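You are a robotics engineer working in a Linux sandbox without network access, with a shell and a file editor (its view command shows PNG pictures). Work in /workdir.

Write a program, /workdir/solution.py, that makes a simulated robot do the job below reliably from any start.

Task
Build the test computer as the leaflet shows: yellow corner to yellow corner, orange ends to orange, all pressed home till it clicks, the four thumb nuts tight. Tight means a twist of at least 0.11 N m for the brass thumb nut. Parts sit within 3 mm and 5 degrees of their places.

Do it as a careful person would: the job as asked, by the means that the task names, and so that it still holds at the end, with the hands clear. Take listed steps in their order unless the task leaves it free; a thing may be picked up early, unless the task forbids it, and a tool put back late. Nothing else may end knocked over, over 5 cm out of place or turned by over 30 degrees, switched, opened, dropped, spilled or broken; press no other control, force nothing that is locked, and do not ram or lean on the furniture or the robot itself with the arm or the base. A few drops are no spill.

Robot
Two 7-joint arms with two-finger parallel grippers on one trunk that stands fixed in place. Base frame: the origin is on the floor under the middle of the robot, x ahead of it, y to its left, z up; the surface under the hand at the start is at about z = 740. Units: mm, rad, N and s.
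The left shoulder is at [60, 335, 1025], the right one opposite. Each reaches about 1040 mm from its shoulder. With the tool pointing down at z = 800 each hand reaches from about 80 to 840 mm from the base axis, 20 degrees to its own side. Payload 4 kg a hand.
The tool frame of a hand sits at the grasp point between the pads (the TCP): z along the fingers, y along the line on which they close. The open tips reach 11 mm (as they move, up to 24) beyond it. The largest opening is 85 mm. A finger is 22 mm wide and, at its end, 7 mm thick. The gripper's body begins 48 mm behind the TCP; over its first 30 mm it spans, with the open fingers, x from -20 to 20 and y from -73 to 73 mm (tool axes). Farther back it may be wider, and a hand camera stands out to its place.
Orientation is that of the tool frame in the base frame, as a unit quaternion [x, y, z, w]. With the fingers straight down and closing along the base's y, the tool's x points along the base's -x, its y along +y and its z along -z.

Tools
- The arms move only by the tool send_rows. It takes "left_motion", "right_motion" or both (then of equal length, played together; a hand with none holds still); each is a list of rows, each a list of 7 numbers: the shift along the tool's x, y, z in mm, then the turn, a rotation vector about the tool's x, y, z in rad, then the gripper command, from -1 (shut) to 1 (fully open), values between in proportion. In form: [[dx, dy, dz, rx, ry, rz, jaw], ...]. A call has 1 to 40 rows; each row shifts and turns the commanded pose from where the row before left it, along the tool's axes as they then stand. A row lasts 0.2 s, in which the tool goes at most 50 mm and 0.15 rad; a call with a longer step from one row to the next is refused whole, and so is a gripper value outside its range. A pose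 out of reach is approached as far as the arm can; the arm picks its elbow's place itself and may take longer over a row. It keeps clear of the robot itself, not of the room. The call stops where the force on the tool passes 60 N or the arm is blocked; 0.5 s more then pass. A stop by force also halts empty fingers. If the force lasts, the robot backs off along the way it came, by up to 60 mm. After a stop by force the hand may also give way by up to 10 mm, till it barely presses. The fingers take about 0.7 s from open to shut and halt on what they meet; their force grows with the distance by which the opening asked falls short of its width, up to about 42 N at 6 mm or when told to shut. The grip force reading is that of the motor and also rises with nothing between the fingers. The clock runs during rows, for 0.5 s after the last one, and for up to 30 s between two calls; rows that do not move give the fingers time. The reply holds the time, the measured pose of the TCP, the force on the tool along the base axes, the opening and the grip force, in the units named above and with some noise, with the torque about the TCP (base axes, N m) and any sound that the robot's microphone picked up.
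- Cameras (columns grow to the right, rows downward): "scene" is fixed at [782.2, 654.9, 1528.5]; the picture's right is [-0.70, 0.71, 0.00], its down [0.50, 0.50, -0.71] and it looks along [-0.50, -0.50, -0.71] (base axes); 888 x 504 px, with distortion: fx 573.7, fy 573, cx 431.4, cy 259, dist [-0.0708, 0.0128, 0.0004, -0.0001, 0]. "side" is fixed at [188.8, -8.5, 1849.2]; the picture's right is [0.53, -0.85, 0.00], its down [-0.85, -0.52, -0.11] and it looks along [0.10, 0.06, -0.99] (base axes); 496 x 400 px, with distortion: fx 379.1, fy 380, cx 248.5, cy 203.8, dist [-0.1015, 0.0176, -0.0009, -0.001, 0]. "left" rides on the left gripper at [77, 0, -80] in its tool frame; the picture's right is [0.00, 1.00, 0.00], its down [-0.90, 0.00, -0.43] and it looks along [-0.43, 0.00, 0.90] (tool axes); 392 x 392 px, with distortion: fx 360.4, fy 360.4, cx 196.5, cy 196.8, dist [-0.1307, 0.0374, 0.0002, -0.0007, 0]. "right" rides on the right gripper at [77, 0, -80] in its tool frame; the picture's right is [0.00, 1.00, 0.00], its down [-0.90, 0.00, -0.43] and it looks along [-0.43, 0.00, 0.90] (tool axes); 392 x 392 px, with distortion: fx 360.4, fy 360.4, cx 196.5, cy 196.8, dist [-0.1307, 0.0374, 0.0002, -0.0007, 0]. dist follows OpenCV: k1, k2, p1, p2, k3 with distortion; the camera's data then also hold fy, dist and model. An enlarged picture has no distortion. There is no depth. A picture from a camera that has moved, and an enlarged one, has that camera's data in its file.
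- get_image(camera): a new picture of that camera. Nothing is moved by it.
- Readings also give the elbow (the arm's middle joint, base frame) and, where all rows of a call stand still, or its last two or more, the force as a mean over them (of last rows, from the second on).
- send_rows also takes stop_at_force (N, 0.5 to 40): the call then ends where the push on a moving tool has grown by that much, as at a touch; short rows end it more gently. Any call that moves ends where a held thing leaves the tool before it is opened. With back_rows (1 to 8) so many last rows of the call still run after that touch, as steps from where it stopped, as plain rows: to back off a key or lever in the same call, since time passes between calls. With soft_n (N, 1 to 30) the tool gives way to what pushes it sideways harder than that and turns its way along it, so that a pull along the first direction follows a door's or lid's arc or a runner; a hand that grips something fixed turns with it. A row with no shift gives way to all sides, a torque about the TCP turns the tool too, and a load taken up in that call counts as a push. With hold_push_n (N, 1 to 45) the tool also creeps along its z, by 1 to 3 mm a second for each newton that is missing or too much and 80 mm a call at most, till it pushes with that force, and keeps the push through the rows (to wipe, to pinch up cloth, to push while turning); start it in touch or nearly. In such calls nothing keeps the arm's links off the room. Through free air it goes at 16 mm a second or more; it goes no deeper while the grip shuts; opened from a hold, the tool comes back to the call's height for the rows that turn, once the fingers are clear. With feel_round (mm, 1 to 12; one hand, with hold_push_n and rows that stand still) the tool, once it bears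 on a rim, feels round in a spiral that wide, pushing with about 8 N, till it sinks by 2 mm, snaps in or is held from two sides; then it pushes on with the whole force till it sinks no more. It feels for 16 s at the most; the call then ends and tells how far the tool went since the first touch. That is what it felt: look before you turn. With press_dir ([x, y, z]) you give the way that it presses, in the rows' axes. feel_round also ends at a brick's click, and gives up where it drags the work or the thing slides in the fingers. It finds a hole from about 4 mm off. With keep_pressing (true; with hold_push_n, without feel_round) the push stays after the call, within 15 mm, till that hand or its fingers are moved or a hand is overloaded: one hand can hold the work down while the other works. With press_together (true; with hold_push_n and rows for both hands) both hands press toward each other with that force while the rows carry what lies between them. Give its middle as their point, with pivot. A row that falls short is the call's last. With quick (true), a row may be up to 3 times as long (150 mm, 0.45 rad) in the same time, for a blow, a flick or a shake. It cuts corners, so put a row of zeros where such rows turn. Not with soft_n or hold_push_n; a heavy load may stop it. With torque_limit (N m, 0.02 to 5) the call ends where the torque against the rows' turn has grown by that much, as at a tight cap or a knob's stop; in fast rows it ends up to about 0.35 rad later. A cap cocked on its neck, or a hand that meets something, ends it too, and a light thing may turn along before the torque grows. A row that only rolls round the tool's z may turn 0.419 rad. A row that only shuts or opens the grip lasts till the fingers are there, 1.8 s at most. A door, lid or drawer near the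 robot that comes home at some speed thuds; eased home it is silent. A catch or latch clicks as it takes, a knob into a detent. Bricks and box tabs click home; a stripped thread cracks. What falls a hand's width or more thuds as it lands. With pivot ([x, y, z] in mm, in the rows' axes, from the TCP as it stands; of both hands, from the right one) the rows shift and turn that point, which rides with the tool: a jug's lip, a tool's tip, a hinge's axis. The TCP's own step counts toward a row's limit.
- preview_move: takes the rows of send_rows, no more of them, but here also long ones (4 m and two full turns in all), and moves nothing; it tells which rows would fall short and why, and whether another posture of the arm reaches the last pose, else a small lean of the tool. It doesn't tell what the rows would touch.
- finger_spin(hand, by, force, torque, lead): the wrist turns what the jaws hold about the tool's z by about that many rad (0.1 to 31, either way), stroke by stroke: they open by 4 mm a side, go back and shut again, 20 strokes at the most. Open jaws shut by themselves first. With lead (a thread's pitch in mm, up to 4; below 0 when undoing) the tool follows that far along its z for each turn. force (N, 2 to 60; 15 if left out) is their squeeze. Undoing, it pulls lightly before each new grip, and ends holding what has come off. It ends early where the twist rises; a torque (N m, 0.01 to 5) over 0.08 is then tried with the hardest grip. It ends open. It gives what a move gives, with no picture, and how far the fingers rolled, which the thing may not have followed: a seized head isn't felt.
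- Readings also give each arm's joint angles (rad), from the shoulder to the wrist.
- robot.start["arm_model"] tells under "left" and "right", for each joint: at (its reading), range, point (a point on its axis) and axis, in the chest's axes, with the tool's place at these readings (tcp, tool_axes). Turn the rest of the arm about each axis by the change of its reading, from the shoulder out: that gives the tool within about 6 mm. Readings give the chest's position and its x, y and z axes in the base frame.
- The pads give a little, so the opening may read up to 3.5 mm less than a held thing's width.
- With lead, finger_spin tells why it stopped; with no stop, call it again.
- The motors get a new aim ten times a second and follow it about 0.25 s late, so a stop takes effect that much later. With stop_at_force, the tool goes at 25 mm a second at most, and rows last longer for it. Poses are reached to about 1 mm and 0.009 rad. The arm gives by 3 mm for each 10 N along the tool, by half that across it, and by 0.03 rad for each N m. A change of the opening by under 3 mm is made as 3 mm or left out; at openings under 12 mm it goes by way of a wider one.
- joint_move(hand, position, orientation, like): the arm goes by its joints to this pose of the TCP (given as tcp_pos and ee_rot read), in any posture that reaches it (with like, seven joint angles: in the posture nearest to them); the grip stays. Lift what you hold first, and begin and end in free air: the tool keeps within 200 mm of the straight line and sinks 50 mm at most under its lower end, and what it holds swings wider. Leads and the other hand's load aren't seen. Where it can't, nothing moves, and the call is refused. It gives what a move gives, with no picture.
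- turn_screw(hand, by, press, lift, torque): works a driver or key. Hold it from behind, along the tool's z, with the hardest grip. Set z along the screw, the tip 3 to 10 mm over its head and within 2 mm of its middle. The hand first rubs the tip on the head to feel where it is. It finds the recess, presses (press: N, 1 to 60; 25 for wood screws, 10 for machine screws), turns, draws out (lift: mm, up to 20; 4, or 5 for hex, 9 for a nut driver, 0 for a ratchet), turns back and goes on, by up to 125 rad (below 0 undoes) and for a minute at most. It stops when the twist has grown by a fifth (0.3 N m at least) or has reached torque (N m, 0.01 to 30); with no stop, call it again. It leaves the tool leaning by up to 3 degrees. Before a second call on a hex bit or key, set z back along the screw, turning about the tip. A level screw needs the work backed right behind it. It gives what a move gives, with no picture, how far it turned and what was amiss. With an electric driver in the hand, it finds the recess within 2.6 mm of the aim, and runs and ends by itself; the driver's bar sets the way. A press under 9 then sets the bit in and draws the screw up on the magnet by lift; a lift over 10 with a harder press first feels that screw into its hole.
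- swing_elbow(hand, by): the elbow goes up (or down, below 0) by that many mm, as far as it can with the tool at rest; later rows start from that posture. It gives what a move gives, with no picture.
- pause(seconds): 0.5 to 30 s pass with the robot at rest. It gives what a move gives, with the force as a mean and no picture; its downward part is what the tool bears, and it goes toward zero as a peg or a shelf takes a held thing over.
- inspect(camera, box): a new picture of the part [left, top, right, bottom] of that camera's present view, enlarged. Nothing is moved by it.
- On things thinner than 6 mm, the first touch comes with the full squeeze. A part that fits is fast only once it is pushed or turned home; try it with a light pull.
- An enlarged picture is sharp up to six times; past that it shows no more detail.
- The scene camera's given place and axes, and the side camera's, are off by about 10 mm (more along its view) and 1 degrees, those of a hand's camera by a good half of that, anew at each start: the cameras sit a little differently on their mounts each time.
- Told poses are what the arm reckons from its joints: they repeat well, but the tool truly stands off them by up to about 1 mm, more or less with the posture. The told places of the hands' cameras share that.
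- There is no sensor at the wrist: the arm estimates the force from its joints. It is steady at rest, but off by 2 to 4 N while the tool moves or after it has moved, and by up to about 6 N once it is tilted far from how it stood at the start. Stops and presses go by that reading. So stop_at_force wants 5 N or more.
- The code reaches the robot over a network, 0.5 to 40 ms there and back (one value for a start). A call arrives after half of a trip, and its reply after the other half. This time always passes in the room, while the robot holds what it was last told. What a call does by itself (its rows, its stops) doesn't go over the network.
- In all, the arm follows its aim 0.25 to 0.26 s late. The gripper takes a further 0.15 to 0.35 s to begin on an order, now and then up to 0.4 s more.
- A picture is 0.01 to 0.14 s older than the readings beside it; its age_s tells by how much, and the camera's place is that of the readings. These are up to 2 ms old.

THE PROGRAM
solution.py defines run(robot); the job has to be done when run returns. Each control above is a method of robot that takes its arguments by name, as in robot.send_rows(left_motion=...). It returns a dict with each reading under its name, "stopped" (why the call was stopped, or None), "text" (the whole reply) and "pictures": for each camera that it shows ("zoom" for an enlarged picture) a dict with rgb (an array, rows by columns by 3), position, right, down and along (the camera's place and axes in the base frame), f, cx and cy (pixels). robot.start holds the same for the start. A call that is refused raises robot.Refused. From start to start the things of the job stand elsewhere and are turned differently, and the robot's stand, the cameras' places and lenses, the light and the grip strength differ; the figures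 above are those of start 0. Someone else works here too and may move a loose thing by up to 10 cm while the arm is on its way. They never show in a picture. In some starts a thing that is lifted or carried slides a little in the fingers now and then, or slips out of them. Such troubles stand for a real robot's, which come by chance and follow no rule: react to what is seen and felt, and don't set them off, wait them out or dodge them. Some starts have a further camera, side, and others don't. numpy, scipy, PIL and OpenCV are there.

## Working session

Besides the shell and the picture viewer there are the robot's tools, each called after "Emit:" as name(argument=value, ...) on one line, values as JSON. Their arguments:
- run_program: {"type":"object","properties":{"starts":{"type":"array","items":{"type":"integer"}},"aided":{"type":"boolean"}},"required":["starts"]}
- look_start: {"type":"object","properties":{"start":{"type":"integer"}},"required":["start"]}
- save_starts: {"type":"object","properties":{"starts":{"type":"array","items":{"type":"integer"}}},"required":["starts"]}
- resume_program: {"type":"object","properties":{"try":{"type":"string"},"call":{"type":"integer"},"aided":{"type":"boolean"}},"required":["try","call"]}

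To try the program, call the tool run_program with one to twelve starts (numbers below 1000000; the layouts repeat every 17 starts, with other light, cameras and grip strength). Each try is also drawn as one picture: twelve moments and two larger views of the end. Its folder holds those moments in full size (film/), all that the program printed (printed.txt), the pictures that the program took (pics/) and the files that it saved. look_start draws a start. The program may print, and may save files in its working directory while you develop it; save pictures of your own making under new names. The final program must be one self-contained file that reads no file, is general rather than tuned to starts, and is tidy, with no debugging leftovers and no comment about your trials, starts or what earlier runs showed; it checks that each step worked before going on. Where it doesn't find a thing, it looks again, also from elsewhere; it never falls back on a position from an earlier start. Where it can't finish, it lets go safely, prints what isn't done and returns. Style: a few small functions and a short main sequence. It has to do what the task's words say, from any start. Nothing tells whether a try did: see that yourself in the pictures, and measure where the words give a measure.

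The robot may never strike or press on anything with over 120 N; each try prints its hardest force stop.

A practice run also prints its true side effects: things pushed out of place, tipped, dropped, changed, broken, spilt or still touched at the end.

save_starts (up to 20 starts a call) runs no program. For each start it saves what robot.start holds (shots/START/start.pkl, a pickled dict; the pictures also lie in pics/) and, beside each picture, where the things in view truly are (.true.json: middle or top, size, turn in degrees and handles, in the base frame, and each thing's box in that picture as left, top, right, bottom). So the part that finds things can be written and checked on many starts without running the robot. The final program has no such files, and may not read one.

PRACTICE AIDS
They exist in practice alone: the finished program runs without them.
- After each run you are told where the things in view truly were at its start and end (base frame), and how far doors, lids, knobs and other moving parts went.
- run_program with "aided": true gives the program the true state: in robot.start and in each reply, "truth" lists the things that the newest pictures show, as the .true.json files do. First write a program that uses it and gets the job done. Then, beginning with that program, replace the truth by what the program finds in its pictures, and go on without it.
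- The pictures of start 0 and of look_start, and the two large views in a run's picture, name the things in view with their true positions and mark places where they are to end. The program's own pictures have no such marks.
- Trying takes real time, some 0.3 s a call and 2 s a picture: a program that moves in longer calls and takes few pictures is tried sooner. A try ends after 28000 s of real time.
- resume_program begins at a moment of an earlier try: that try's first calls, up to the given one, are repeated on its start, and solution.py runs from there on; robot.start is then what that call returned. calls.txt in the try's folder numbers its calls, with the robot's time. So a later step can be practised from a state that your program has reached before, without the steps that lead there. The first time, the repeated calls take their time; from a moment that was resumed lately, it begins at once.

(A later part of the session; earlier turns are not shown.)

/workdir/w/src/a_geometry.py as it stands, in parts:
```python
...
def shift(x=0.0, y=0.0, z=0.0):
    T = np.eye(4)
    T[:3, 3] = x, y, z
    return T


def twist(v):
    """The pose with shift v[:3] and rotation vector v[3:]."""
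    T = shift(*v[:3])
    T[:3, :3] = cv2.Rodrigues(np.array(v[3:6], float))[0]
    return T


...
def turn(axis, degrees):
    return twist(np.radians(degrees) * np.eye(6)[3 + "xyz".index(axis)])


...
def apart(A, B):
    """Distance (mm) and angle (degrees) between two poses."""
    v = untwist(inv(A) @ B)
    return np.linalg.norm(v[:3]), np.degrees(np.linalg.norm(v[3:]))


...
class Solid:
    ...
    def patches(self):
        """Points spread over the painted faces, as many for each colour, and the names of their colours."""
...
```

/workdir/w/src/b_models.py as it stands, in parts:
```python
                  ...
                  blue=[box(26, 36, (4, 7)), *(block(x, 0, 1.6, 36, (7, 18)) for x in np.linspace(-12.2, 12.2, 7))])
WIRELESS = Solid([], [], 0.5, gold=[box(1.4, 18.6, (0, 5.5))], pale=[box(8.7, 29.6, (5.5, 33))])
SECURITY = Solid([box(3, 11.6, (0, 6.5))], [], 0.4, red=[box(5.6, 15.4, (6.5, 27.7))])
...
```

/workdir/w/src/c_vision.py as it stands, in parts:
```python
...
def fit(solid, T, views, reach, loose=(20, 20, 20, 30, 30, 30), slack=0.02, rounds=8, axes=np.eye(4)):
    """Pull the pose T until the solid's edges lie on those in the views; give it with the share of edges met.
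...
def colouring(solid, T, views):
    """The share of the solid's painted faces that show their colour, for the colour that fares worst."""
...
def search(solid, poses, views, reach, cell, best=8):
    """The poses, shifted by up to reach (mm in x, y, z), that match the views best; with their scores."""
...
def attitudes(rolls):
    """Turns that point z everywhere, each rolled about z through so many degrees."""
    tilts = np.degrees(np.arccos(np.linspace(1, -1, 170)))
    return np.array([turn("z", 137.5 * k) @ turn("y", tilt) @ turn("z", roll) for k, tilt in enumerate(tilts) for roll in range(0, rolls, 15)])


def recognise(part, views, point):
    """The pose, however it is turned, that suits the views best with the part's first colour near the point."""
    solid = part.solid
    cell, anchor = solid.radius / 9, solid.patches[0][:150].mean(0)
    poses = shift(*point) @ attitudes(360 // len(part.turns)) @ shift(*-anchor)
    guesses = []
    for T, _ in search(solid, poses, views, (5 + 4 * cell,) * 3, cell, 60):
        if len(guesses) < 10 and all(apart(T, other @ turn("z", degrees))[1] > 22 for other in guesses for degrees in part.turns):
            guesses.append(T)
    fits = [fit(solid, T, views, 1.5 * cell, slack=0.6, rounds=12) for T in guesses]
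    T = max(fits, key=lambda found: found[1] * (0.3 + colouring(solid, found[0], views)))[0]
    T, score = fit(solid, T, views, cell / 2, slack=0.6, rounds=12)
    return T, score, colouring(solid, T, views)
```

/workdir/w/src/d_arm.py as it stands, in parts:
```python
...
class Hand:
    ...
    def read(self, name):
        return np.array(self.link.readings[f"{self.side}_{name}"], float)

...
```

```bash
cd /workdir; cat w/dev.py w/x0.py w/build.sh w/lg.sh w/rw.sh; echo ------; cat w/off.py w/t12.py; echo -----; cat w/tools.py w/tr.py w/sh.py
```

```text
import pickle, time, os, sys, glob, traceback
SHOTS = {}
LOG = open('log.txt', 'w')
DEG = np.array([1, 1, 1, 57.2958, 57.2958, 57.2958])
CALLS = [0]
CLOCK = [0.0]
def note(*a):
    with np.printoptions(precision=2, suppress=True, linewidth=220):
        print('[%d %.0f]' % (CALLS[0], CLOCK[0]), *[round(float(x), 2) if isinstance(x, (float, np.floating)) else x for x in a], file=LOG, flush=True)
def dv(T): return untwist(T) * DEG
def keep(name, hand, view, **more):
    SHOTS[name] = dict(rgb=np.clip(view.rgb, 0, 255).astype(np.uint8), f=view.f, cx=view.centre[0] + .5, cy=view.centre[1] + .5, tool=view.tool, side=hand.side, width=float(hand.read('width')), mount=hand.mount, **more)
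    return view
def save():
    pickle.dump(SHOTS, open('shots.pkl', 'wb'))
START = int(os.getcwd().split('start')[-1].split('_')[0]) if 'start' in os.getcwd() else 0
LAYOUT = START % 17
OFFSET = np.array({0:(0,0),3:(0,0),11:(0,0),4:(0,-150),5:(0,-150),6:(0,-150),15:(0,-150),16:(0,-200),9:(150,-350),12:(150,-450)}.get(LAYOUT,(0,-100))+(0,))
sys.path.insert(0,'/workdir/w')
class Spy:
    def __init__(self, robot, start=None):
        self._r, self.start, self.Refused = robot, start or robot.start, robot.Refused
    def __getattr__(self, name):
        f = getattr(self._r, name)
        def call(**k):
            CALLS[0] += 1
            r = f(**k)
            CLOCK[0] = r.get('time_s', CLOCK[0])
            if name not in ('inspect', 'get_image'):
                side = k.get('hand') or ('left' if 'left_motion' in k else 'right')
                opts = {a: b for a, b in k.items() if 'motion' not in a}
                rows = k.get(side + '_motion', ())
                extra = [l for l in r['text'].split('\n') if l.strip() and not l.startswith(('left_', 'right_', 'time_s', 'chest'))]
                print('[%d %.1f]' % (CALLS[0], CLOCK[0]), name, side[0], len(rows), opts or '', r[side + '_tcp_pos'], 'F', r[side + '_ft_force'], 'M', r[side + '_torque'], 'w', r[side + '_width'], r[side + '_grip_force'], 'q', r[side + '_joint angles'], *extra, file=RAW, flush=True)
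            return r
        return call
RAW = open('raw.txt', 'w')
def checkpoint(bench, label=''):
    st = dict(label=label, calls=CALLS[0], start=bench.link.robot.start, frame=bench.frame, time=bench.link.readings['time_s'],
              parts=[{k: v for k, v in vars(p).items() if k in ('pose', 'seated', 'sure', 'placed')} for p in bench.parts],
              hands=[dict(mount=h.mount, opening=h.opening, held=h.held, grip=h.grip and vars(h.grip), part=h.part and bench.parts.index(h.part)) for h in bench.hands])
    st['start'] = {k: ({c: {a: (b if a != 'rgb' else np.zeros(b.shape[:2] + (0,))) for a, b in p.items()} for c, p in v.items()} if k == 'pictures' else v) for k, v in st['start'].items()}
    bench.link.act('pause', seconds=0.5)
    st['calls'], st['time'] = CALLS[0], bench.link.readings['time_s']
    pickle.dump(st, open('state_%d_%.2f.pkl' % (CALLS[0], st['time']), 'wb'))
    note('CHECKPOINT', label, 'call', CALLS[0])
def open_bench(robot):
    t = robot.start['time_s']
    if t < 1:
        return Bench(Spy(robot)), False
    found = sorted(glob.glob('/workdir/runs/*_start%d*/state_*.pkl' % START), key=lambda f: (round(abs(float(f.split('_')[-1][:-4]) - t), 1), -os.path.getmtime(f)))
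    st = pickle.load(open(found[0], 'rb'))
    note('resumed', found[0], t)
    bench = Bench(Spy(robot, st['start']))
    bench.link.readings, bench.frame, CALLS[0] = robot.start, st['frame'], st['calls']
    for p, d in zip(bench.parts, st['parts']): vars(p).update(d)
    for h, d in zip(bench.hands, st['hands']):
        vars(h).update(d); h.part = None if d['part'] is None else bench.parts[d['part']]
        if d['grip']: h.grip = Grip.__new__(Grip); vars(h.grip).update(d['grip'])
    return bench, True
def sname(solid): return next((k for k, v in globals().items() if v is solid), '?')
_refit, _look = refit, Bench.look
LAST = []
def look_(self, hand, *a):
    v = _look(self, hand, *a); LAST[:] = [v]; return v
Bench.look = look_
def refit(bench, hand, solid, T, loose, reach=1.5, without=(), axes=np.eye(4), focus=None):
    P, sc = _refit(bench, hand, solid, T, loose, reach, without, axes, focus)
    who = sys._getframe(1).f_code.co_name
    m = carry(P, solid.middle) - carry(T, solid.middle)
    note('  refit', who, sname(solid), 'moved', m @ axes[:3, :3], dv(P @ inv(T))[3:] @ axes[:3, :3], 'score', sc, 'at', P[:3, 3])
    keep('%d_%s_%s' % (CALLS[0], who, sname(solid)), hand, LAST[0], T=P, solid=sname(solid))
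    return P, sc
def setup(bench):
    from tr import truth
    for h in bench.hands:
        sc = calibrate(bench, h); note('calib', h.side, sc, dv(inv(MOUNT) @ h.mount))
    bench.frame = shift(*(np.array((398.2, 117.1, 778.2)) + OFFSET))
    for p in bench.parts:
        if p.home is not None: p.pose = bench.frame @ p.home
    bench.board.pose = bench.frame @ shift(59.8, 267.9, -11.6)
    for p, t in zip([p for p in bench.parts if p.solid is NUT], [t for t in truth(LAYOUT) if 'nut' in t['name']][::-1]):
        p.pose = shift(*t['centre'][:2], 751)

def sounds(r):
    return [l for l in r['text'].split('\n') if l.strip() and not l.startswith(('left', 'right', 'time_s', 'chest', 'stopped'))], {k: v for k, v in r.items() if not k.startswith(('left', 'right', 'time_s', 'chest', 'stopped', 'text', 'pictures'))}

def d_show(bench, hand, tag, yaws=(0, 90)):
    other, part = bench.other(hand), hand.part
    s = 1 if hand.side == 'left' else -1
    first = True
    for k, yaw in enumerate(yaws):
        best = None
        for flip in (0, 180):
            Q = shift(480, 70 * s, 1020) @ turn('z', yaw + flip) @ shift(*-part.solid.middle)
            T = Q @ inv(hand.held)
            q = hand.arm.solve(T)
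            if q is not None:
                c = np.abs(q - hand.read('joint angles')).max()
                if best is None or c < best[0]: best = c, T
        if best is None: note('no show', yaw); continue
        if first: travel(bench, hand, best[1])
        else: hand.follow([best[1]])
        hand.send([np.zeros(6)] * 2)
        P = carry(hand.tool() @ hand.held, part.solid.middle)
        if first:
            for sl in (100, 92, 85, 75):
                V = viewpoint(P, 230 + part.solid.radius * .6, 90 * s, sl)
                if other.arm.solve(V) is not None: break
            other.set_jaws(85)
            travel(bench, other, V); other.send([np.zeros(6)] * 2)
        first = False
        keep(f'{tag}_side{k}', other, other.look(P, part.solid.radius + 5), T=hand.tool() @ hand.held, solid=sname(part.solid), holder=hand.tool())
        if part.solid.radius > 40:
            keep(f'{tag}_sidez{k}', other, other.look(carry(hand.tool() @ hand.held, (0, 0, 10)), 48), T=hand.tool() @ hand.held, solid=sname(part.solid), holder=hand.tool())
    other.cross(route(bench, other, other.resting_place()) or [])
#!/bin/bash
# build.sh exp.py ...  -> solution.py = src + dev + exps
cd /workdir; cat w/src/[a-y]_*.py w/dev.py "$@" > solution.py; python3 -m py_compile solution.py
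#!/bin/bash
# lg.sh [n]: log of newest run(s)
n=$(ls /workdir/runs | tail -1 | cut -c1-3)
for d in /workdir/runs/${n}_*; do echo "== $d"; cat $d/log.txt; done
#!/bin/bash
# rw.sh [grep-pattern] : compact raw log of newest run
n=$(ls /workdir/runs | tail -1)
grep -E "${1:-.}" /workdir/runs/${2:-$n}/raw.txt | sed -E 's/q \[[^]]*\]//; s/(left|right) joints allow[^]]*\]//; s/the commanded pose now.*got//; s/the force on the tool changed by as much as was asked;/FORCE/; s/send_rows //' | cut -c1-${W:-260}
------
exec(open('/workdir/w/tools.py').read())
class Fake:
    class Refused(Exception): pass
    def __init__(self,s): self.start=pickle.load(open(f'/workdir/shots/{s}/start.pkl','rb'))
def offset(s): return np.array({0:(0,0),3:(0,0),11:(0,0),4:(0,-150),5:(0,-150),6:(0,-150),15:(0,-150),16:(0,-200),9:(150,-350),12:(150,-450)}.get(s%17,(0,-100))+(0,))
def demo(s):
    b=Bench(Fake(s)); b.frame=shift(*(np.array((398.2,117.1,778.2))+offset(s)))
    for p in b.parts:
        if p.home is not None: p.pose=b.frame@p.home
    b.board.pose=b.frame@shift(59.8,267.9,-11.6)
    return b
def setq(b,h,q,w=85):
    T=h.arm.forward(np.array(q))[0]; r=dict(b.link.readings); r[h.side+'_joint angles']=list(q); r[h.side+'_tcp_pos']=T[:3,3]; r[h.side+'_ee_rot']=Rotation.from_matrix(T[:3,:3]).as_quat(); r[h.side+'_width']=w; b.link.readings=r
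exec(open('/workdir/w/off.py').read())
sys.path.insert(0,'/workdir/w')
from tr import truth
IDX=dict(nut=1,sink=6,wireless=7,beeper=9,cooler=13,fan=14,card=15)
pat=sys.argv[1]; starts=eval(sys.argv[2]) if len(sys.argv)>2 else (0,1,2,3,4,5,7,8,9,12,15,16)
ims=[];nm=[];out={}
for s in starts:
    S=load(f'022_start{s}'); b=demo(s)
    for p in b.parts[13:]: p.pose=None
    b.parts[6].pose=None
    for name in sorted({k[:-2] for k in S if re.match(pat,k)}):
        part=b.parts[IDX[name.rstrip('0123456789')]]
        ps=[S[k] for k in (name+'_0',name+'_1',name+'_2') if k in S]
        views=[]
        for p in ps:
            v=mkview(p); eye=v.pose[:3,3]; near=[]
            for solid,T in b.things()+[(fingers(85,85),p['tool'])]:
                st,en=carry(inv(T),[eye,p['P']]); ln=np.linspace(st,en,12)[:,None]
                away=np.linalg.norm(np.maximum(np.abs(ln-solid.pieces[:,:3])-solid.pieces[:,3:6],0),axis=2)
                close=(away<np.linspace(10,part.solid.radius*1.5+10,12)[:,None]).any(0)
                if close.any() and solid not in (FLOORING,FURNITURE,HOLDERS,PLATE): near.append((Solid(solid.pieces[close]),T))
            v.screens=near; views.append(v)
        # cue point: blob nearest the aim point in the steepest view
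        cue=next(iter(part.solid.painted)); P=ps[0]['P']; c=[]
        for v in views:
            n,lab,stt,cen=cv2.connectedComponentsWithStats(v.mask(cue).astype(np.uint8))
            for i in range(1,n):
                Q=v.on_level(cen[i],b.frame[2,3]+MAT+part.solid.radius/3); area=stt[i,4]*(np.linalg.norm(Q-v.pose[:3,3])/v.f)**2
                if area>20 and np.linalg.norm((Q-P)[:2])<part.solid.radius+6 and v.shows(Q[None])[0]: c.append((area,Q))
        Q=max(c,key=lambda x:x[0])[1] if c else P
        t0=time.time(); T,sc,col=recognise(part,views,Q)
        mid=carry(T,part.solid.middle); tt=min(truth(s),key=lambda t:np.linalg.norm(mid-t['centre']))
        print(s,name,len(views),'sc %.2f col %.2f t %.1f'%(sc,col,time.time()-t0),'err',np.round(mid-tt['centre'],1),'tilt %.0f/%d'%(np.degrees(np.arccos(T[2,2])),tt['tilt']),tt['name'][:12],flush=True)
        out[s,name]=T
        ims+=[overlay(v,[(part.solid,T)],1,1.2) for v in views[:2]]; nm+=[f'{s} {name}']*2
pickle.dump(out,open('/workdir/w/rec_%s.pkl'%re.sub(r'\W','',pat),'wb'))
mont(ims,6,names=nm,scale=0.7)
-----
import glob,pickle,sys,os,re,time
import numpy as np
for _f in sorted(glob.glob('/workdir/w/src/[a-y]_*.py')): exec(compile(open(_f).read(),_f,'exec'))
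from PIL import Image,ImageDraw
from scipy.optimize import least_squares
np.set_printoptions(precision=2,suppress=True,linewidth=200)
def load(run):
    S=pickle.load(open(glob.glob(f'/workdir/runs/{run}')[0]+'/shots.pkl','rb'))
    if 'start' in S:
        w={c:cast(S['start'][c]['rgb']) for c in ('left','right')}
        for p in S.values():
            if 'side' in p and 'tool' in p: p['white']=w[p['side']]
    return S
def mkview(p,mount=None,screens=()):
    v=View(p,p['tool']@(p['mount'] if mount is None else mount),p.get('white',np.ones(3)),screens); v.tool=p['tool']; return v
def mont(ims,cols,out='/workdir/w/a.png',names=None,scale=1):
    w=max(i.shape[1] for i in ims);h=max(i.shape[0] for i in ims)
    W=Image.new('RGB',(w*cols,h*((len(ims)+cols-1)//cols)))
    for k,i in enumerate(ims):
        im=Image.fromarray(np.ascontiguousarray(i))
        if names: ImageDraw.Draw(im).text((3,3),names[k],fill=(255,0,255))
        W.paste(im,((k%cols)*w,(k//cols)*h))
    if scale!=1: W=W.resize((int(W.width*scale),int(W.height*scale)),Image.LANCZOS)
    W.save(out)
def overlay(v,things,k=1,gain=1):
    im=cv2.resize(np.clip(v.rgb.astype(float)*gain,0,255).astype(np.uint8),None,fx=k,fy=k,interpolation=cv2.INTER_CUBIC)
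    for j,(s,T) in enumerate(things):
        for u in v.trace(s,T,v.visible_edges(s,T))[1]:
            x,y=np.round((u+.5)*k-.5).astype(int); im[y:y+1+(k>1),x:x+1+(k>1)]=[(255,0,255),(0,255,0),(0,255,255)][j%3]
    return im
def ortho(views,T,ar,br,res,tick=10,gain=1):
    "plane z=0 of frame T; image columns = frame x (ar), rows = frame y (br)"
    a=np.arange(*ar,res);b=np.arange(*br,res);A,B=np.meshgrid(a,b);P=carry(T,np.stack([A,B,A*0],-1))
    im=np.zeros(A.shape+(3,),np.uint8);best=np.full(A.shape,-1e9)
    for v in views:
        u=v.project(P);q=np.where(v.inside(u,1),-np.abs(u-v.size/2).max(-1),-2e9);m=q>best
        im[m]=sample(np.clip(v.rgb*float(gain),0,255).astype(np.uint8),u)[m];best=np.maximum(best,q)
    im=Image.fromarray(im);d=ImageDraw.Draw(im)
    xs=np.arange(np.ceil(ar[0]/tick)*tick,ar[1],tick);ys=np.arange(np.ceil(br[0]/tick)*tick,br[1],tick)
    for x in xs:
        d.text(((x-ar[0])/res-6,1),'%g'%x,fill=(255,255,0))
        for y in ys: d.rectangle([(x-ar[0])/res,(y-br[0])/res]*2,fill=(255,0,255)); d.point([((x-ar[0])/res+i,(y-br[0])/res+j) for i,j in((1,0),(-1,0),(0,1),(0,-1))],fill=(255,0,255))
    for y in ys: d.text((1,(y-br[0])/res-5),'%g'%y,fill=(255,255,0))
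    return np.array(im)
def refine(solid,groups,fixed=(),reaches=(1.5,1,.7,.5,.4,.3,.25,.2,.2),sig=1.0,freeT=True,sigT=(3,.02),flat=True):
    """groups: list of [T, views]; refine piece params (lo/hi faces) and per-group poses. returns solid, sd"""
    P=solid.drawn.copy();n=len(P);npc=len(solid.pieces);P0=P.copy()
    # params per piece: centre(3), half(3)
    for reach in reaches:
        s=Solid(P[:npc],P[npc:],solid.spacing)
        N=6*n+6*len(groups);H=np.zeros((N,N));g=np.zeros(N)
        for gi,(T,views) in enumerate(groups):
            for v in views:
                rows=v.visible_edges(s,T)
                if len(rows)<3: continue
                pts,px,nr=v.trace(s,T,rows);pc=s.drawn[rows[:,0].astype(int)]
                rows=rows.copy();rows[:,1:4]=(carry(inv(T),pts)-pc[:,:3])/np.maximum(pc[:,3:6],1e-6)
                ray=carry(inv(v.pose),pts);sc=v.f/ray[:,2].mean();win=max(reach*sc,1.5)
                miss,d=v.nearest_edges(px,nr,win)
                pull=np.c_[nr,-(nr*ray[:,:2]).sum(1)/ray[:,2]]*v.f/ray[:,2:]@v.pose[:3,:3].T@T[:3,:3]
                J=np.zeros((len(pts),N));k=rows[:,0].astype(int);ar=np.arange(len(pts))
                for a in range(3):
                    J[ar,6*k+a]=pull[:,a]
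                    J[ar,6*k+3+np.where((P[k,6]>0)&(a==1),0,a)]+=pull[:,a]*rows[:,1+a]
                J[:,6*n+6*gi:6*n+6*gi+6]=np.c_[pull,np.cross(carry(inv(T),pts),pull)]
                w=d**2/(1+(2*miss/win)**2)**2/win**2
                H+=J.T@(J*w[:,None]);g+=J.T@(w*miss)
        pr=np.full((n,6),sig**-2.)
        for k in fixed:
            if isinstance(k,tuple): pr[k[0],list(k[1:])]=1e8
            else: pr[k]=1e8
        pr[:,3:][P0[:,3:6]==0]=1e8;pr[P0[:,6]>0,4]=1e8
        pt=np.tile(np.repeat(np.array(sigT)**-2.,3),len(groups))*(1 if freeT else 1e9)
        H+=np.diag(np.r_[pr.ravel(),pt]);dP=(P-P0)[:,:6];dP[P0[:,6]>0,4]=0;g[:6*n]-=(pr*dP).ravel()
        x=np.linalg.solve(H,g)
        P[:,:6]+=x[:6*n].reshape(n,6);P[:,3:6]=np.where(P0[:,3:6]==0,0,np.abs(P[:,3:6]));r=P[:,6]>0;P[r,4]=P[r,3]
        for gi,G in enumerate(groups): G[0]=G[0]@twist(x[6*n+6*gi:][:6])
    sd=np.sqrt(np.diag(np.linalg.inv(H)))[:6*n].reshape(n,6)
    return Solid(P[:npc],P[npc:],solid.spacing),sd
def show(s,sd=None,names=None):
    for k,p in enumerate(s.drawn):
        print('%2d %-8s %s c(%.2f, %.2f) size(%.2f, %.2f) z(%.2f, %.2f)'%(k,names[k] if names else '','rod' if p[6] else 'box',p[0],p[1],2*p[3],2*p[4],p[2]-p[5],p[2]+p[5]),'' if sd is None else 'sd %.2f'%sd[k,:5].max())
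def stations(S,prefix,mount=None):
    ks=[k for k in S if re.match(prefix,k)];st=sorted({k.rsplit('_',1)[0] for k in ks})
    return {s:[mkview(S[k],mount) for k in ks if k.rsplit('_',1)[0]==s] for s in st}
DEG=np.array([1,1,1,57.2958,57.2958,57.2958])
def survey(run,side='right'):
    S=load(run);M=pickle.load(open('/workdir/w/mm.pkl','rb'))[run,side,85]
    return S,M
def sv(run,name,side='right'):
    S,M=survey(run,side);return {k:mkview(p,M) for k,p in S.items() if k.split('_')[0]==name}
import json,glob,sys
def truth(s):
    th={}
    for c in ['scene','side','left','right']:
        try: d=json.load(open(f'/workdir/shots/{s}/pics/000_{c}.true.json'))
        except: continue
        for t in d['things']:
            th[(t['name'],tuple(t['centre']))]=t
    return [th[k] for k in sorted(th)]
exec(open('/workdir/w/tools.py').read())
# sh.py regex cols [gain] [run]: montage of the kept pictures with overlays
run=sys.argv[4] if len(sys.argv)>4 else sorted(os.listdir('/workdir/runs'))[-1]
S=load(run);ks=[k for k in S if re.search(sys.argv[1],k)];gain=float(sys.argv[3]) if len(sys.argv)>3 else 1.2
ims=[]
for k in ks:
    p=S[k];v=mkview(p)
    ims.append(overlay(v,[(globals()[p['solid']],p['T'])] if 'solid' in p and not os.environ.get('PLAIN') else [],1,gain))
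mont(ims,int(sys.argv[2]),names=ks,scale=float(os.environ.get('SC',1)));print(ks)
```

```bash
cd /workdir; sed -i 's/WIRELESS = Solid(\[\], \[\], 0.5, gold=\[box(1.4, 18.6, (0, 5.5))\], pale=\[box(8.7, 29.6, (5.5, 33))\])/WIRELESS = Solid([], [], 0.5, gold=[box(1.0, 19.6, (0, 5.9))], pale=[box(8.3, 29.7, (5.9, 33.4))])/' w/src/b_models.py; grep -n "^WIRELESS" w/src/b_models.py; nproc; free -g; python3 w/t12.py 'sink|nut'
```

```text
96:WIRELESS = Solid([], [], 0.5, gold=[box(1.0, 19.6, (0, 5.9))], pale=[box(8.3, 29.7, (5.9, 33.4))])
2
               total        used        free      shared  buff/cache   available
Mem:               3           0           3           0           0           3
Swap:              0           0           0
0 nut4 3 sc 0.61 col 0.70 t 0.9 err [ 0.  -1.1 -0.7] tilt 0/0 brass thumb 
0 sink 3 sc 0.32 col 0.84 t 2.5 err [-0.1 -1.6 -0.8] tilt 15/15 chipset heat
1 nut3 2 sc 0.23 col 0.76 t 0.6 err [-0.6  1.2  2. ] tilt 55/90 brass thumb 
1 nut4 3 sc 0.56 col 0.78 t 0.8 err [-0.1 -0.1  0.2] tilt 1/0 brass thumb 
1 sink 3 sc 0.29 col 0.90 t 2.2 err [ 4.6 -0.3  2.7] tilt 44/0 chipset heat
2 nut4 3 sc 0.57 col 0.75 t 0.8 err [ 0.1  0.3 -0.1] tilt 0/0 brass thumb 
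2 sink 3 sc 0.66 col 0.91 t 2.2 err [0.6 0.5 0.7] tilt 16/16 chipset heat
3 nut3 3 sc 0.36 col 0.81 t 0.8 err [ 0.2  0.3 -1.1] tilt 96/90 brass thumb 
3 nut4 3 sc 0.63 col 0.78 t 0.8 err [-0.9  0.5 -0.2] tilt 1/0 brass thumb 
3 sink 3 sc 0.69 col 0.97 t 2.1 err [-0.3  0.3  0.4] tilt 32/32 chipset heat
4 nut2 2 sc 0.56 col 0.92 t 0.6 err [-0.4 -0.2  0.2] tilt 1/0 brass thumb 
4 nut4 3 sc 0.59 col 0.74 t 0.9 err [-0.7  0.2  0.3] tilt 1/0 brass thumb 
4 sink 3 sc 0.38 col 0.95 t 2.2 err [-0.2  0.2 -2.6] tilt 26/21 chipset heat
5 nut3 3 sc 0.41 col 0.80 t 0.8 err [-0.1  0.8 -0.1] tilt 90/90 brass thumb 
5 nut4 3 sc 0.58 col 0.76 t 0.8 err [-0.1  0.3 -0. ] tilt 2/0 brass thumb 
5 sink 3 sc 0.66 col 1.00 t 2.1 err [-0.3  0.2  1. ] tilt 32/32 chipset heat
7 nut4 3 sc 0.25 col 0.46 t 0.8 err [ 3.6 -6.6  8. ] tilt 4/0 brass thumb 
7 sink 3 sc 0.27 col 0.81 t 2.2 err [ 1.7 -1.6  2.3] tilt 36/0 chipset heat
8 nut4 3 sc 0.63 col 0.80 t 0.8 err [ 0.2  0.4 -0.2] tilt 1/0 brass thumb 
8 nut5 2 sc 0.41 col 0.76 t 0.6 err [ 0.3 -0.5  0.3] tilt 58/58 brass thumb 
8 sink 3 sc 0.69 col 0.97 t 2.2 err [0.2 0.5 1. ] tilt 0/0 chipset heat
9 nut3 3 sc 0.42 col 0.57 t 0.8 err [-1.4 -0.7 -1.5] tilt 2/0 brass thumb 
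9 nut4 3 sc 0.22 col 0.07 t 0.8 err [-13.4   0.1  14.1] tilt 56/0 brass thumb 
9 sink 3 sc 0.59 col 0.86 t 2.1 err [-0.8  1.3 -1.5] tilt 24/24 chipset heat
12 nut4 3 sc 0.65 col 0.61 t 0.8 err [ 0.1 -0.1  0.3] tilt 0/0 brass thumb 
12 sink 3 sc 0.64 col 0.92 t 2.1 err [ 0.4  0.  -0.1] tilt 25/25 chipset heat
15 nut4 3 sc 0.60 col 0.69 t 0.8 err [-0.3 -0.6  0. ] tilt 1/0 brass thumb 
15 sink 3 sc 0.50 col 0.94 t 2.1 err [-0.5  0.9  0.1] tilt 41/39 chipset heat
16 nut3 3 sc 0.44 col 0.87 t 0.8 err [-0.3  0.3 -0.3] tilt 90/90 brass thumb 
16 nut4 3 sc 0.59 col 0.83 t 0.8 err [-0.2  0.3 -0.3] tilt 1/0 brass thumb 
16 sink 2 sc 0.38 col 0.84 t 1.5 err [ 1.9  1.  -3.1] tilt 41/31 chipset heat
```

View /workdir/start0/pics/000_scene.png

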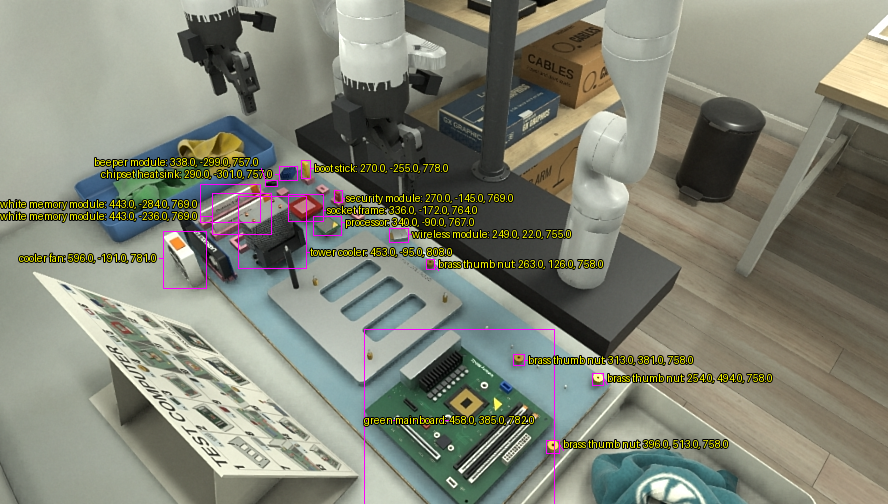

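```bash
cd /workdir; sed -i 's/mont(ims,6,names=nm,scale=0.7)/mont(ims,6,names=nm,scale=float(os.environ.get("SC",0.7)))/; s/for v in views\[:2\]\]; nm+=\[f.{s} {name}.\]\*2/for v in (views+views)[:3]]; nm+=[f"{s} {name}"]*3/' w/t12.py; SC=0.65 python3 w/t12.py 'sink' '(0,1,4,16,15,2)'
```

```text
0 sink 3 sc 0.32 col 0.84 t 2.3 err [-0.1 -1.6 -0.8] tilt 15/15 chipset heat
1 sink 3 sc 0.29 col 0.90 t 2.2 err [ 4.6 -0.3  2.7] tilt 44/0 chipset heat
4 sink 3 sc 0.38 col 0.95 t 2.1 err [-0.2  0.2 -2.6] tilt 26/21 chipset heat
16 sink 2 sc 0.38 col 0.84 t 1.4 err [ 1.9  1.  -3.1] tilt 41/31 chipset heat
15 sink 3 sc 0.50 col 0.94 t 2.0 err [-0.5  0.9  0.1] tilt 41/39 chipset heat
2 sink 3 sc 0.66 col 0.91 t 2.3 err [0.6 0.5 0.7] tilt 16/16 chipset heat
```

View /workdir/w/a.png

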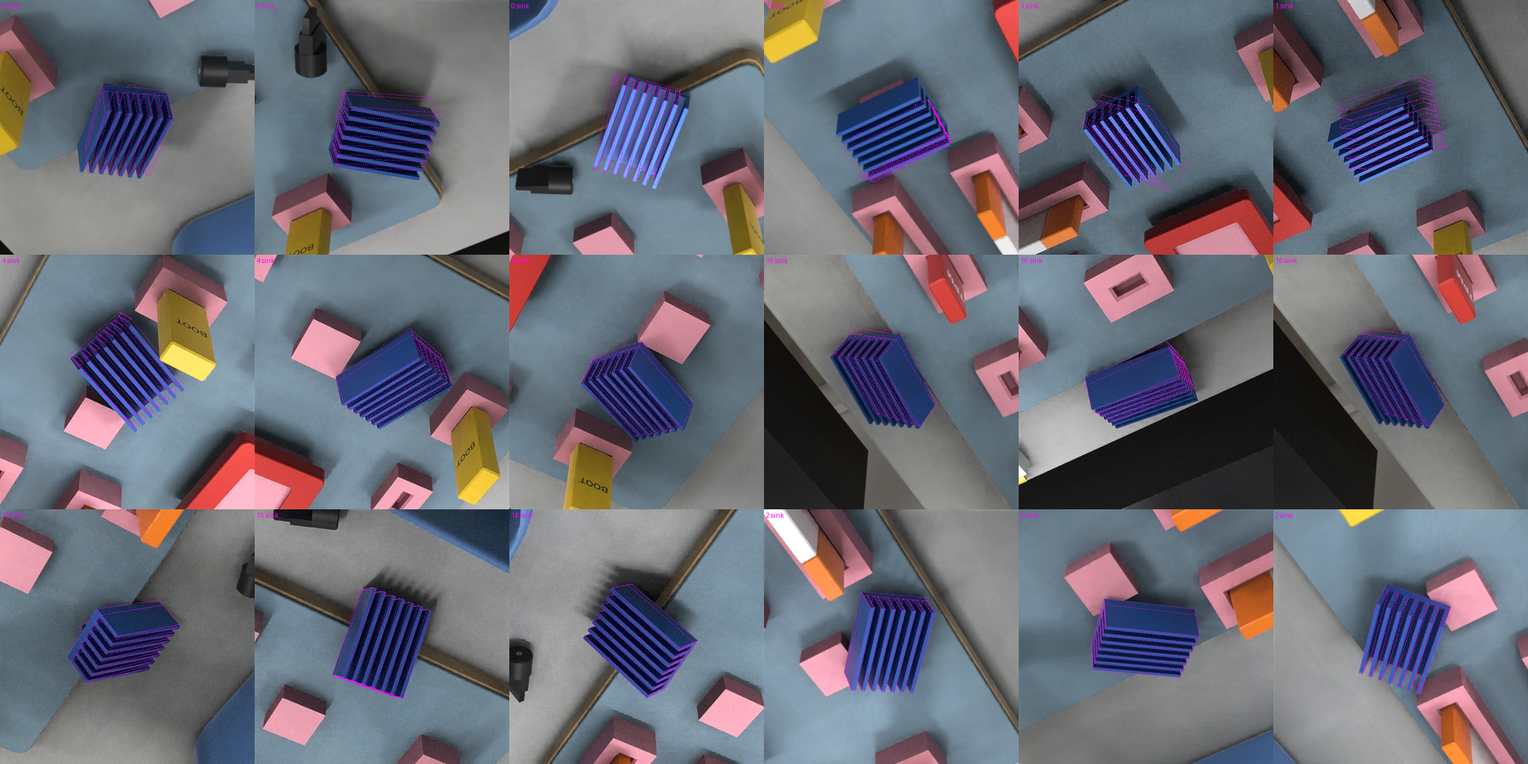

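```bash
cd /workdir; python3 - <<'E'
import re
p='w/src/c_vision.py'; s=open(p).read()
i=s.index('def recognise(')
s=s[:i]+'''WOBBLES = np.array([twist((0, 0, 0, *v)) for v in itertools.product(np.radians(np.arange(-24, 25, 8)), repeat=3)])


def recognise(part, views, point):
    """The pose, however it is turned, that suits the views best with the part's first colour near the point; with its score."""
    solid, fits = part.solid, []
    cell, anchor = solid.radius / 9, solid.patches[0][:150].mean(0)
    poses = shift(*point) @ attitudes(360 // len(part.turns)) @ shift(*-anchor)
    for reach, step, distinct in ((5 + 4 * cell, cell, 22), (3 * cell, cell / 2, 9), (2 * cell, cell / 2, 5)):
        guesses = []
        for T, _ in search(solid, poses, views, (reach,) * 3, step, 60):
            if len(guesses) < 8 and all(apart(T, other @ turn("z", degrees))[1] > distinct for other in guesses for degrees in part.turns):
                guesses.append(T)
        for T in guesses:
            T, score = fit(solid, T, views, 1.5 * step, slack=0.6, rounds=12)
            fits.append((T, score * min(1, 0.3 + colouring(solid, T, views))))
        T, score = max(fits, key=lambda found: found[1])
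        poses = T @ shift(*solid.middle) @ WOBBLES @ shift(*-solid.middle)
    return T, score
'''
open(p,'w').write(s)
p='w/t12.py'; s=open(p).read()
s=s.replace("T,sc,col=recognise(part,views,Q)","T,sc=recognise(part,views,Q); col=colouring(part.solid,T,views)")
open(p,'w').write(s)
E
python3 w/t12.py 'sink|wireless|beeper' '(0,1,2,3,4,5,8,12,15,16)'
```

```text
0 beeper 3 sc 0.53 col 0.87 t 2.8 err [-1.  -0.5 -1. ] tilt 90/90 beeper modul
0 sink 3 sc 0.68 col 0.96 t 4.2 err [-1.5 -0.5  0.7] tilt 15/15 chipset heat
0 wireless 3 sc 0.61 col 0.81 t 2.7 err [ 0.1 -1.7 -0.4] tilt 90/90 wireless mod
1 beeper 3 sc 0.17 col 0.65 t 2.6 err [-0.2  1.7 -0.6] tilt 151/124 beeper modul
1 sink 3 sc 0.30 col 0.84 t 3.9 err [1.8 1.  3.7] tilt 36/0 chipset heat
1 wireless 3 sc 0.27 col 0.72 t 2.5 err [ 0.2 11.3 -0.4] tilt 31/90 wireless mod
2 beeper 3 sc 0.56 col 0.90 t 2.6 err [-0.  -0.2 -0.6] tilt 90/90 beeper modul
2 sink 3 sc 0.66 col 0.91 t 4.2 err [0.6 0.5 0.7] tilt 16/16 chipset heat
2 wireless 3 sc 0.66 col 0.90 t 2.7 err [0.3 0.1 0.4] tilt 90/90 wireless mod
3 beeper 3 sc 0.53 col 0.86 t 2.8 err [-0.2 -0.2 -0.2] tilt 90/90 beeper modul
3 sink 3 sc 0.69 col 0.97 t 4.1 err [-0.3  0.3  0.4] tilt 32/32 chipset heat
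3 wireless 3 sc 0.62 col 0.84 t 2.8 err [-1.1  0.8 -0.3] tilt 89/90 wireless mod
4 beeper 3 sc 0.59 col 0.96 t 2.6 err [-48.1  39.2 -10.1] tilt 90/0 processor
4 sink 3 sc 0.69 col 0.99 t 3.8 err [-0.3  0.1 -0. ] tilt 21/21 chipset heat
4 wireless 3 sc 0.67 col 0.86 t 2.8 err [-0.4  0.3  0.3] tilt 89/90 wireless mod
5 beeper 3 sc 0.52 col 0.91 t 2.7 err [ 0.9  0.1 -0.8] tilt 89/90 beeper modul
5 sink 3 sc 0.66 col 1.00 t 4.0 err [-0.3  0.2  1. ] tilt 32/32 chipset heat
5 wireless 3 sc 0.60 col 0.72 t 2.9 err [-1.3  0.4  0.1] tilt 90/90 wireless mod
8 beeper 2 sc 0.62 col 0.79 t 1.8 err [0.3 0.1 0.3] tilt 90/90 beeper modul
8 sink 3 sc 0.69 col 0.97 t 4.4 err [0.2 0.5 1. ] tilt 0/0 chipset heat
8 wireless 3 sc 0.63 col 0.83 t 2.8 err [0.1 0.5 0.1] tilt 106/107 wireless mod
12 beeper 3 sc 0.51 col 0.87 t 2.7 err [ 0.5  0.3 -1.2] tilt 180/180 beeper modul
12 sink 3 sc 0.64 col 0.92 t 4.0 err [ 0.4  0.  -0.1] tilt 25/25 chipset heat
12 wireless 3 sc 0.58 col 0.83 t 2.8 err [ 0.4  0.7 -0.5] tilt 111/112 wireless mod
15 beeper 3 sc 0.51 col 0.89 t 2.8 err [-0.4  0.2 -0.9] tilt 89/90 beeper modul
15 sink 3 sc 0.70 col 0.94 t 4.2 err [-0.7  0.5  0.5] tilt 39/39 chipset heat
15 wireless 3 sc 0.64 col 0.94 t 2.7 err [-0.4 -0.6  0.1] tilt 79/79 wireless mod
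16 beeper 3 sc 0.52 col 0.97 t 2.7 err [-0.1 -0.1 -0.8] tilt 90/90 beeper modul
16 sink 2 sc 0.61 col 0.90 t 2.6 err [ 0.2  0.7 -0.9] tilt 31/31 chipset heat
16 wireless 2 sc 0.65 col 0.88 t 1.7 err [-0.2  0.2 -1.2] tilt 91/90 wireless mod
```

```bash
cd /workdir; SC=0.6 python3 w/t12.py 'cooler|fan|card' '(0,1,2,4,15,3)'
```

```text
0 fan 3 sc 0.70 col 1.00 t 3.1 err [-0.8 -1.  -4.1] tilt 180/0 cooler fan
1 card 3 sc 0.18 col 0.41 t 5.6 err [ 18.  -75.2 -24.8] tilt 115/36 tower cooler
1 cooler 3 sc 0.25 col 0.60 t 5.8 err [-0.4 -6.1 -5.1] tilt 27/36 tower cooler
2 cooler 3 sc 0.46 col 0.63 t 6.4 err [-0.4 -0.1  0.6] tilt 90/90 tower cooler
4 card 3 sc 0.49 col 0.70 t 4.8 err [-0.4  0.5  0.1] tilt 85/83 small video 
15 cooler 3 sc 0.54 col 0.71 t 5.8 err [-0.4 -0.  -0. ] tilt 90/90 tower cooler
3 card 3 sc 0.20 col 0.06 t 5.3 err [101.3  -2.9  -1.9] tilt 1/0 cooler fan
3 cooler 3 sc 0.16 col 0.59 t 6.1 err [  2.5 -27.    9.8] tilt 75/0 tower cooler
3 fan 3 sc 0.35 col 0.69 t 2.7 err [-33.  -15.4 -50.3] tilt 30/3 white memory
```

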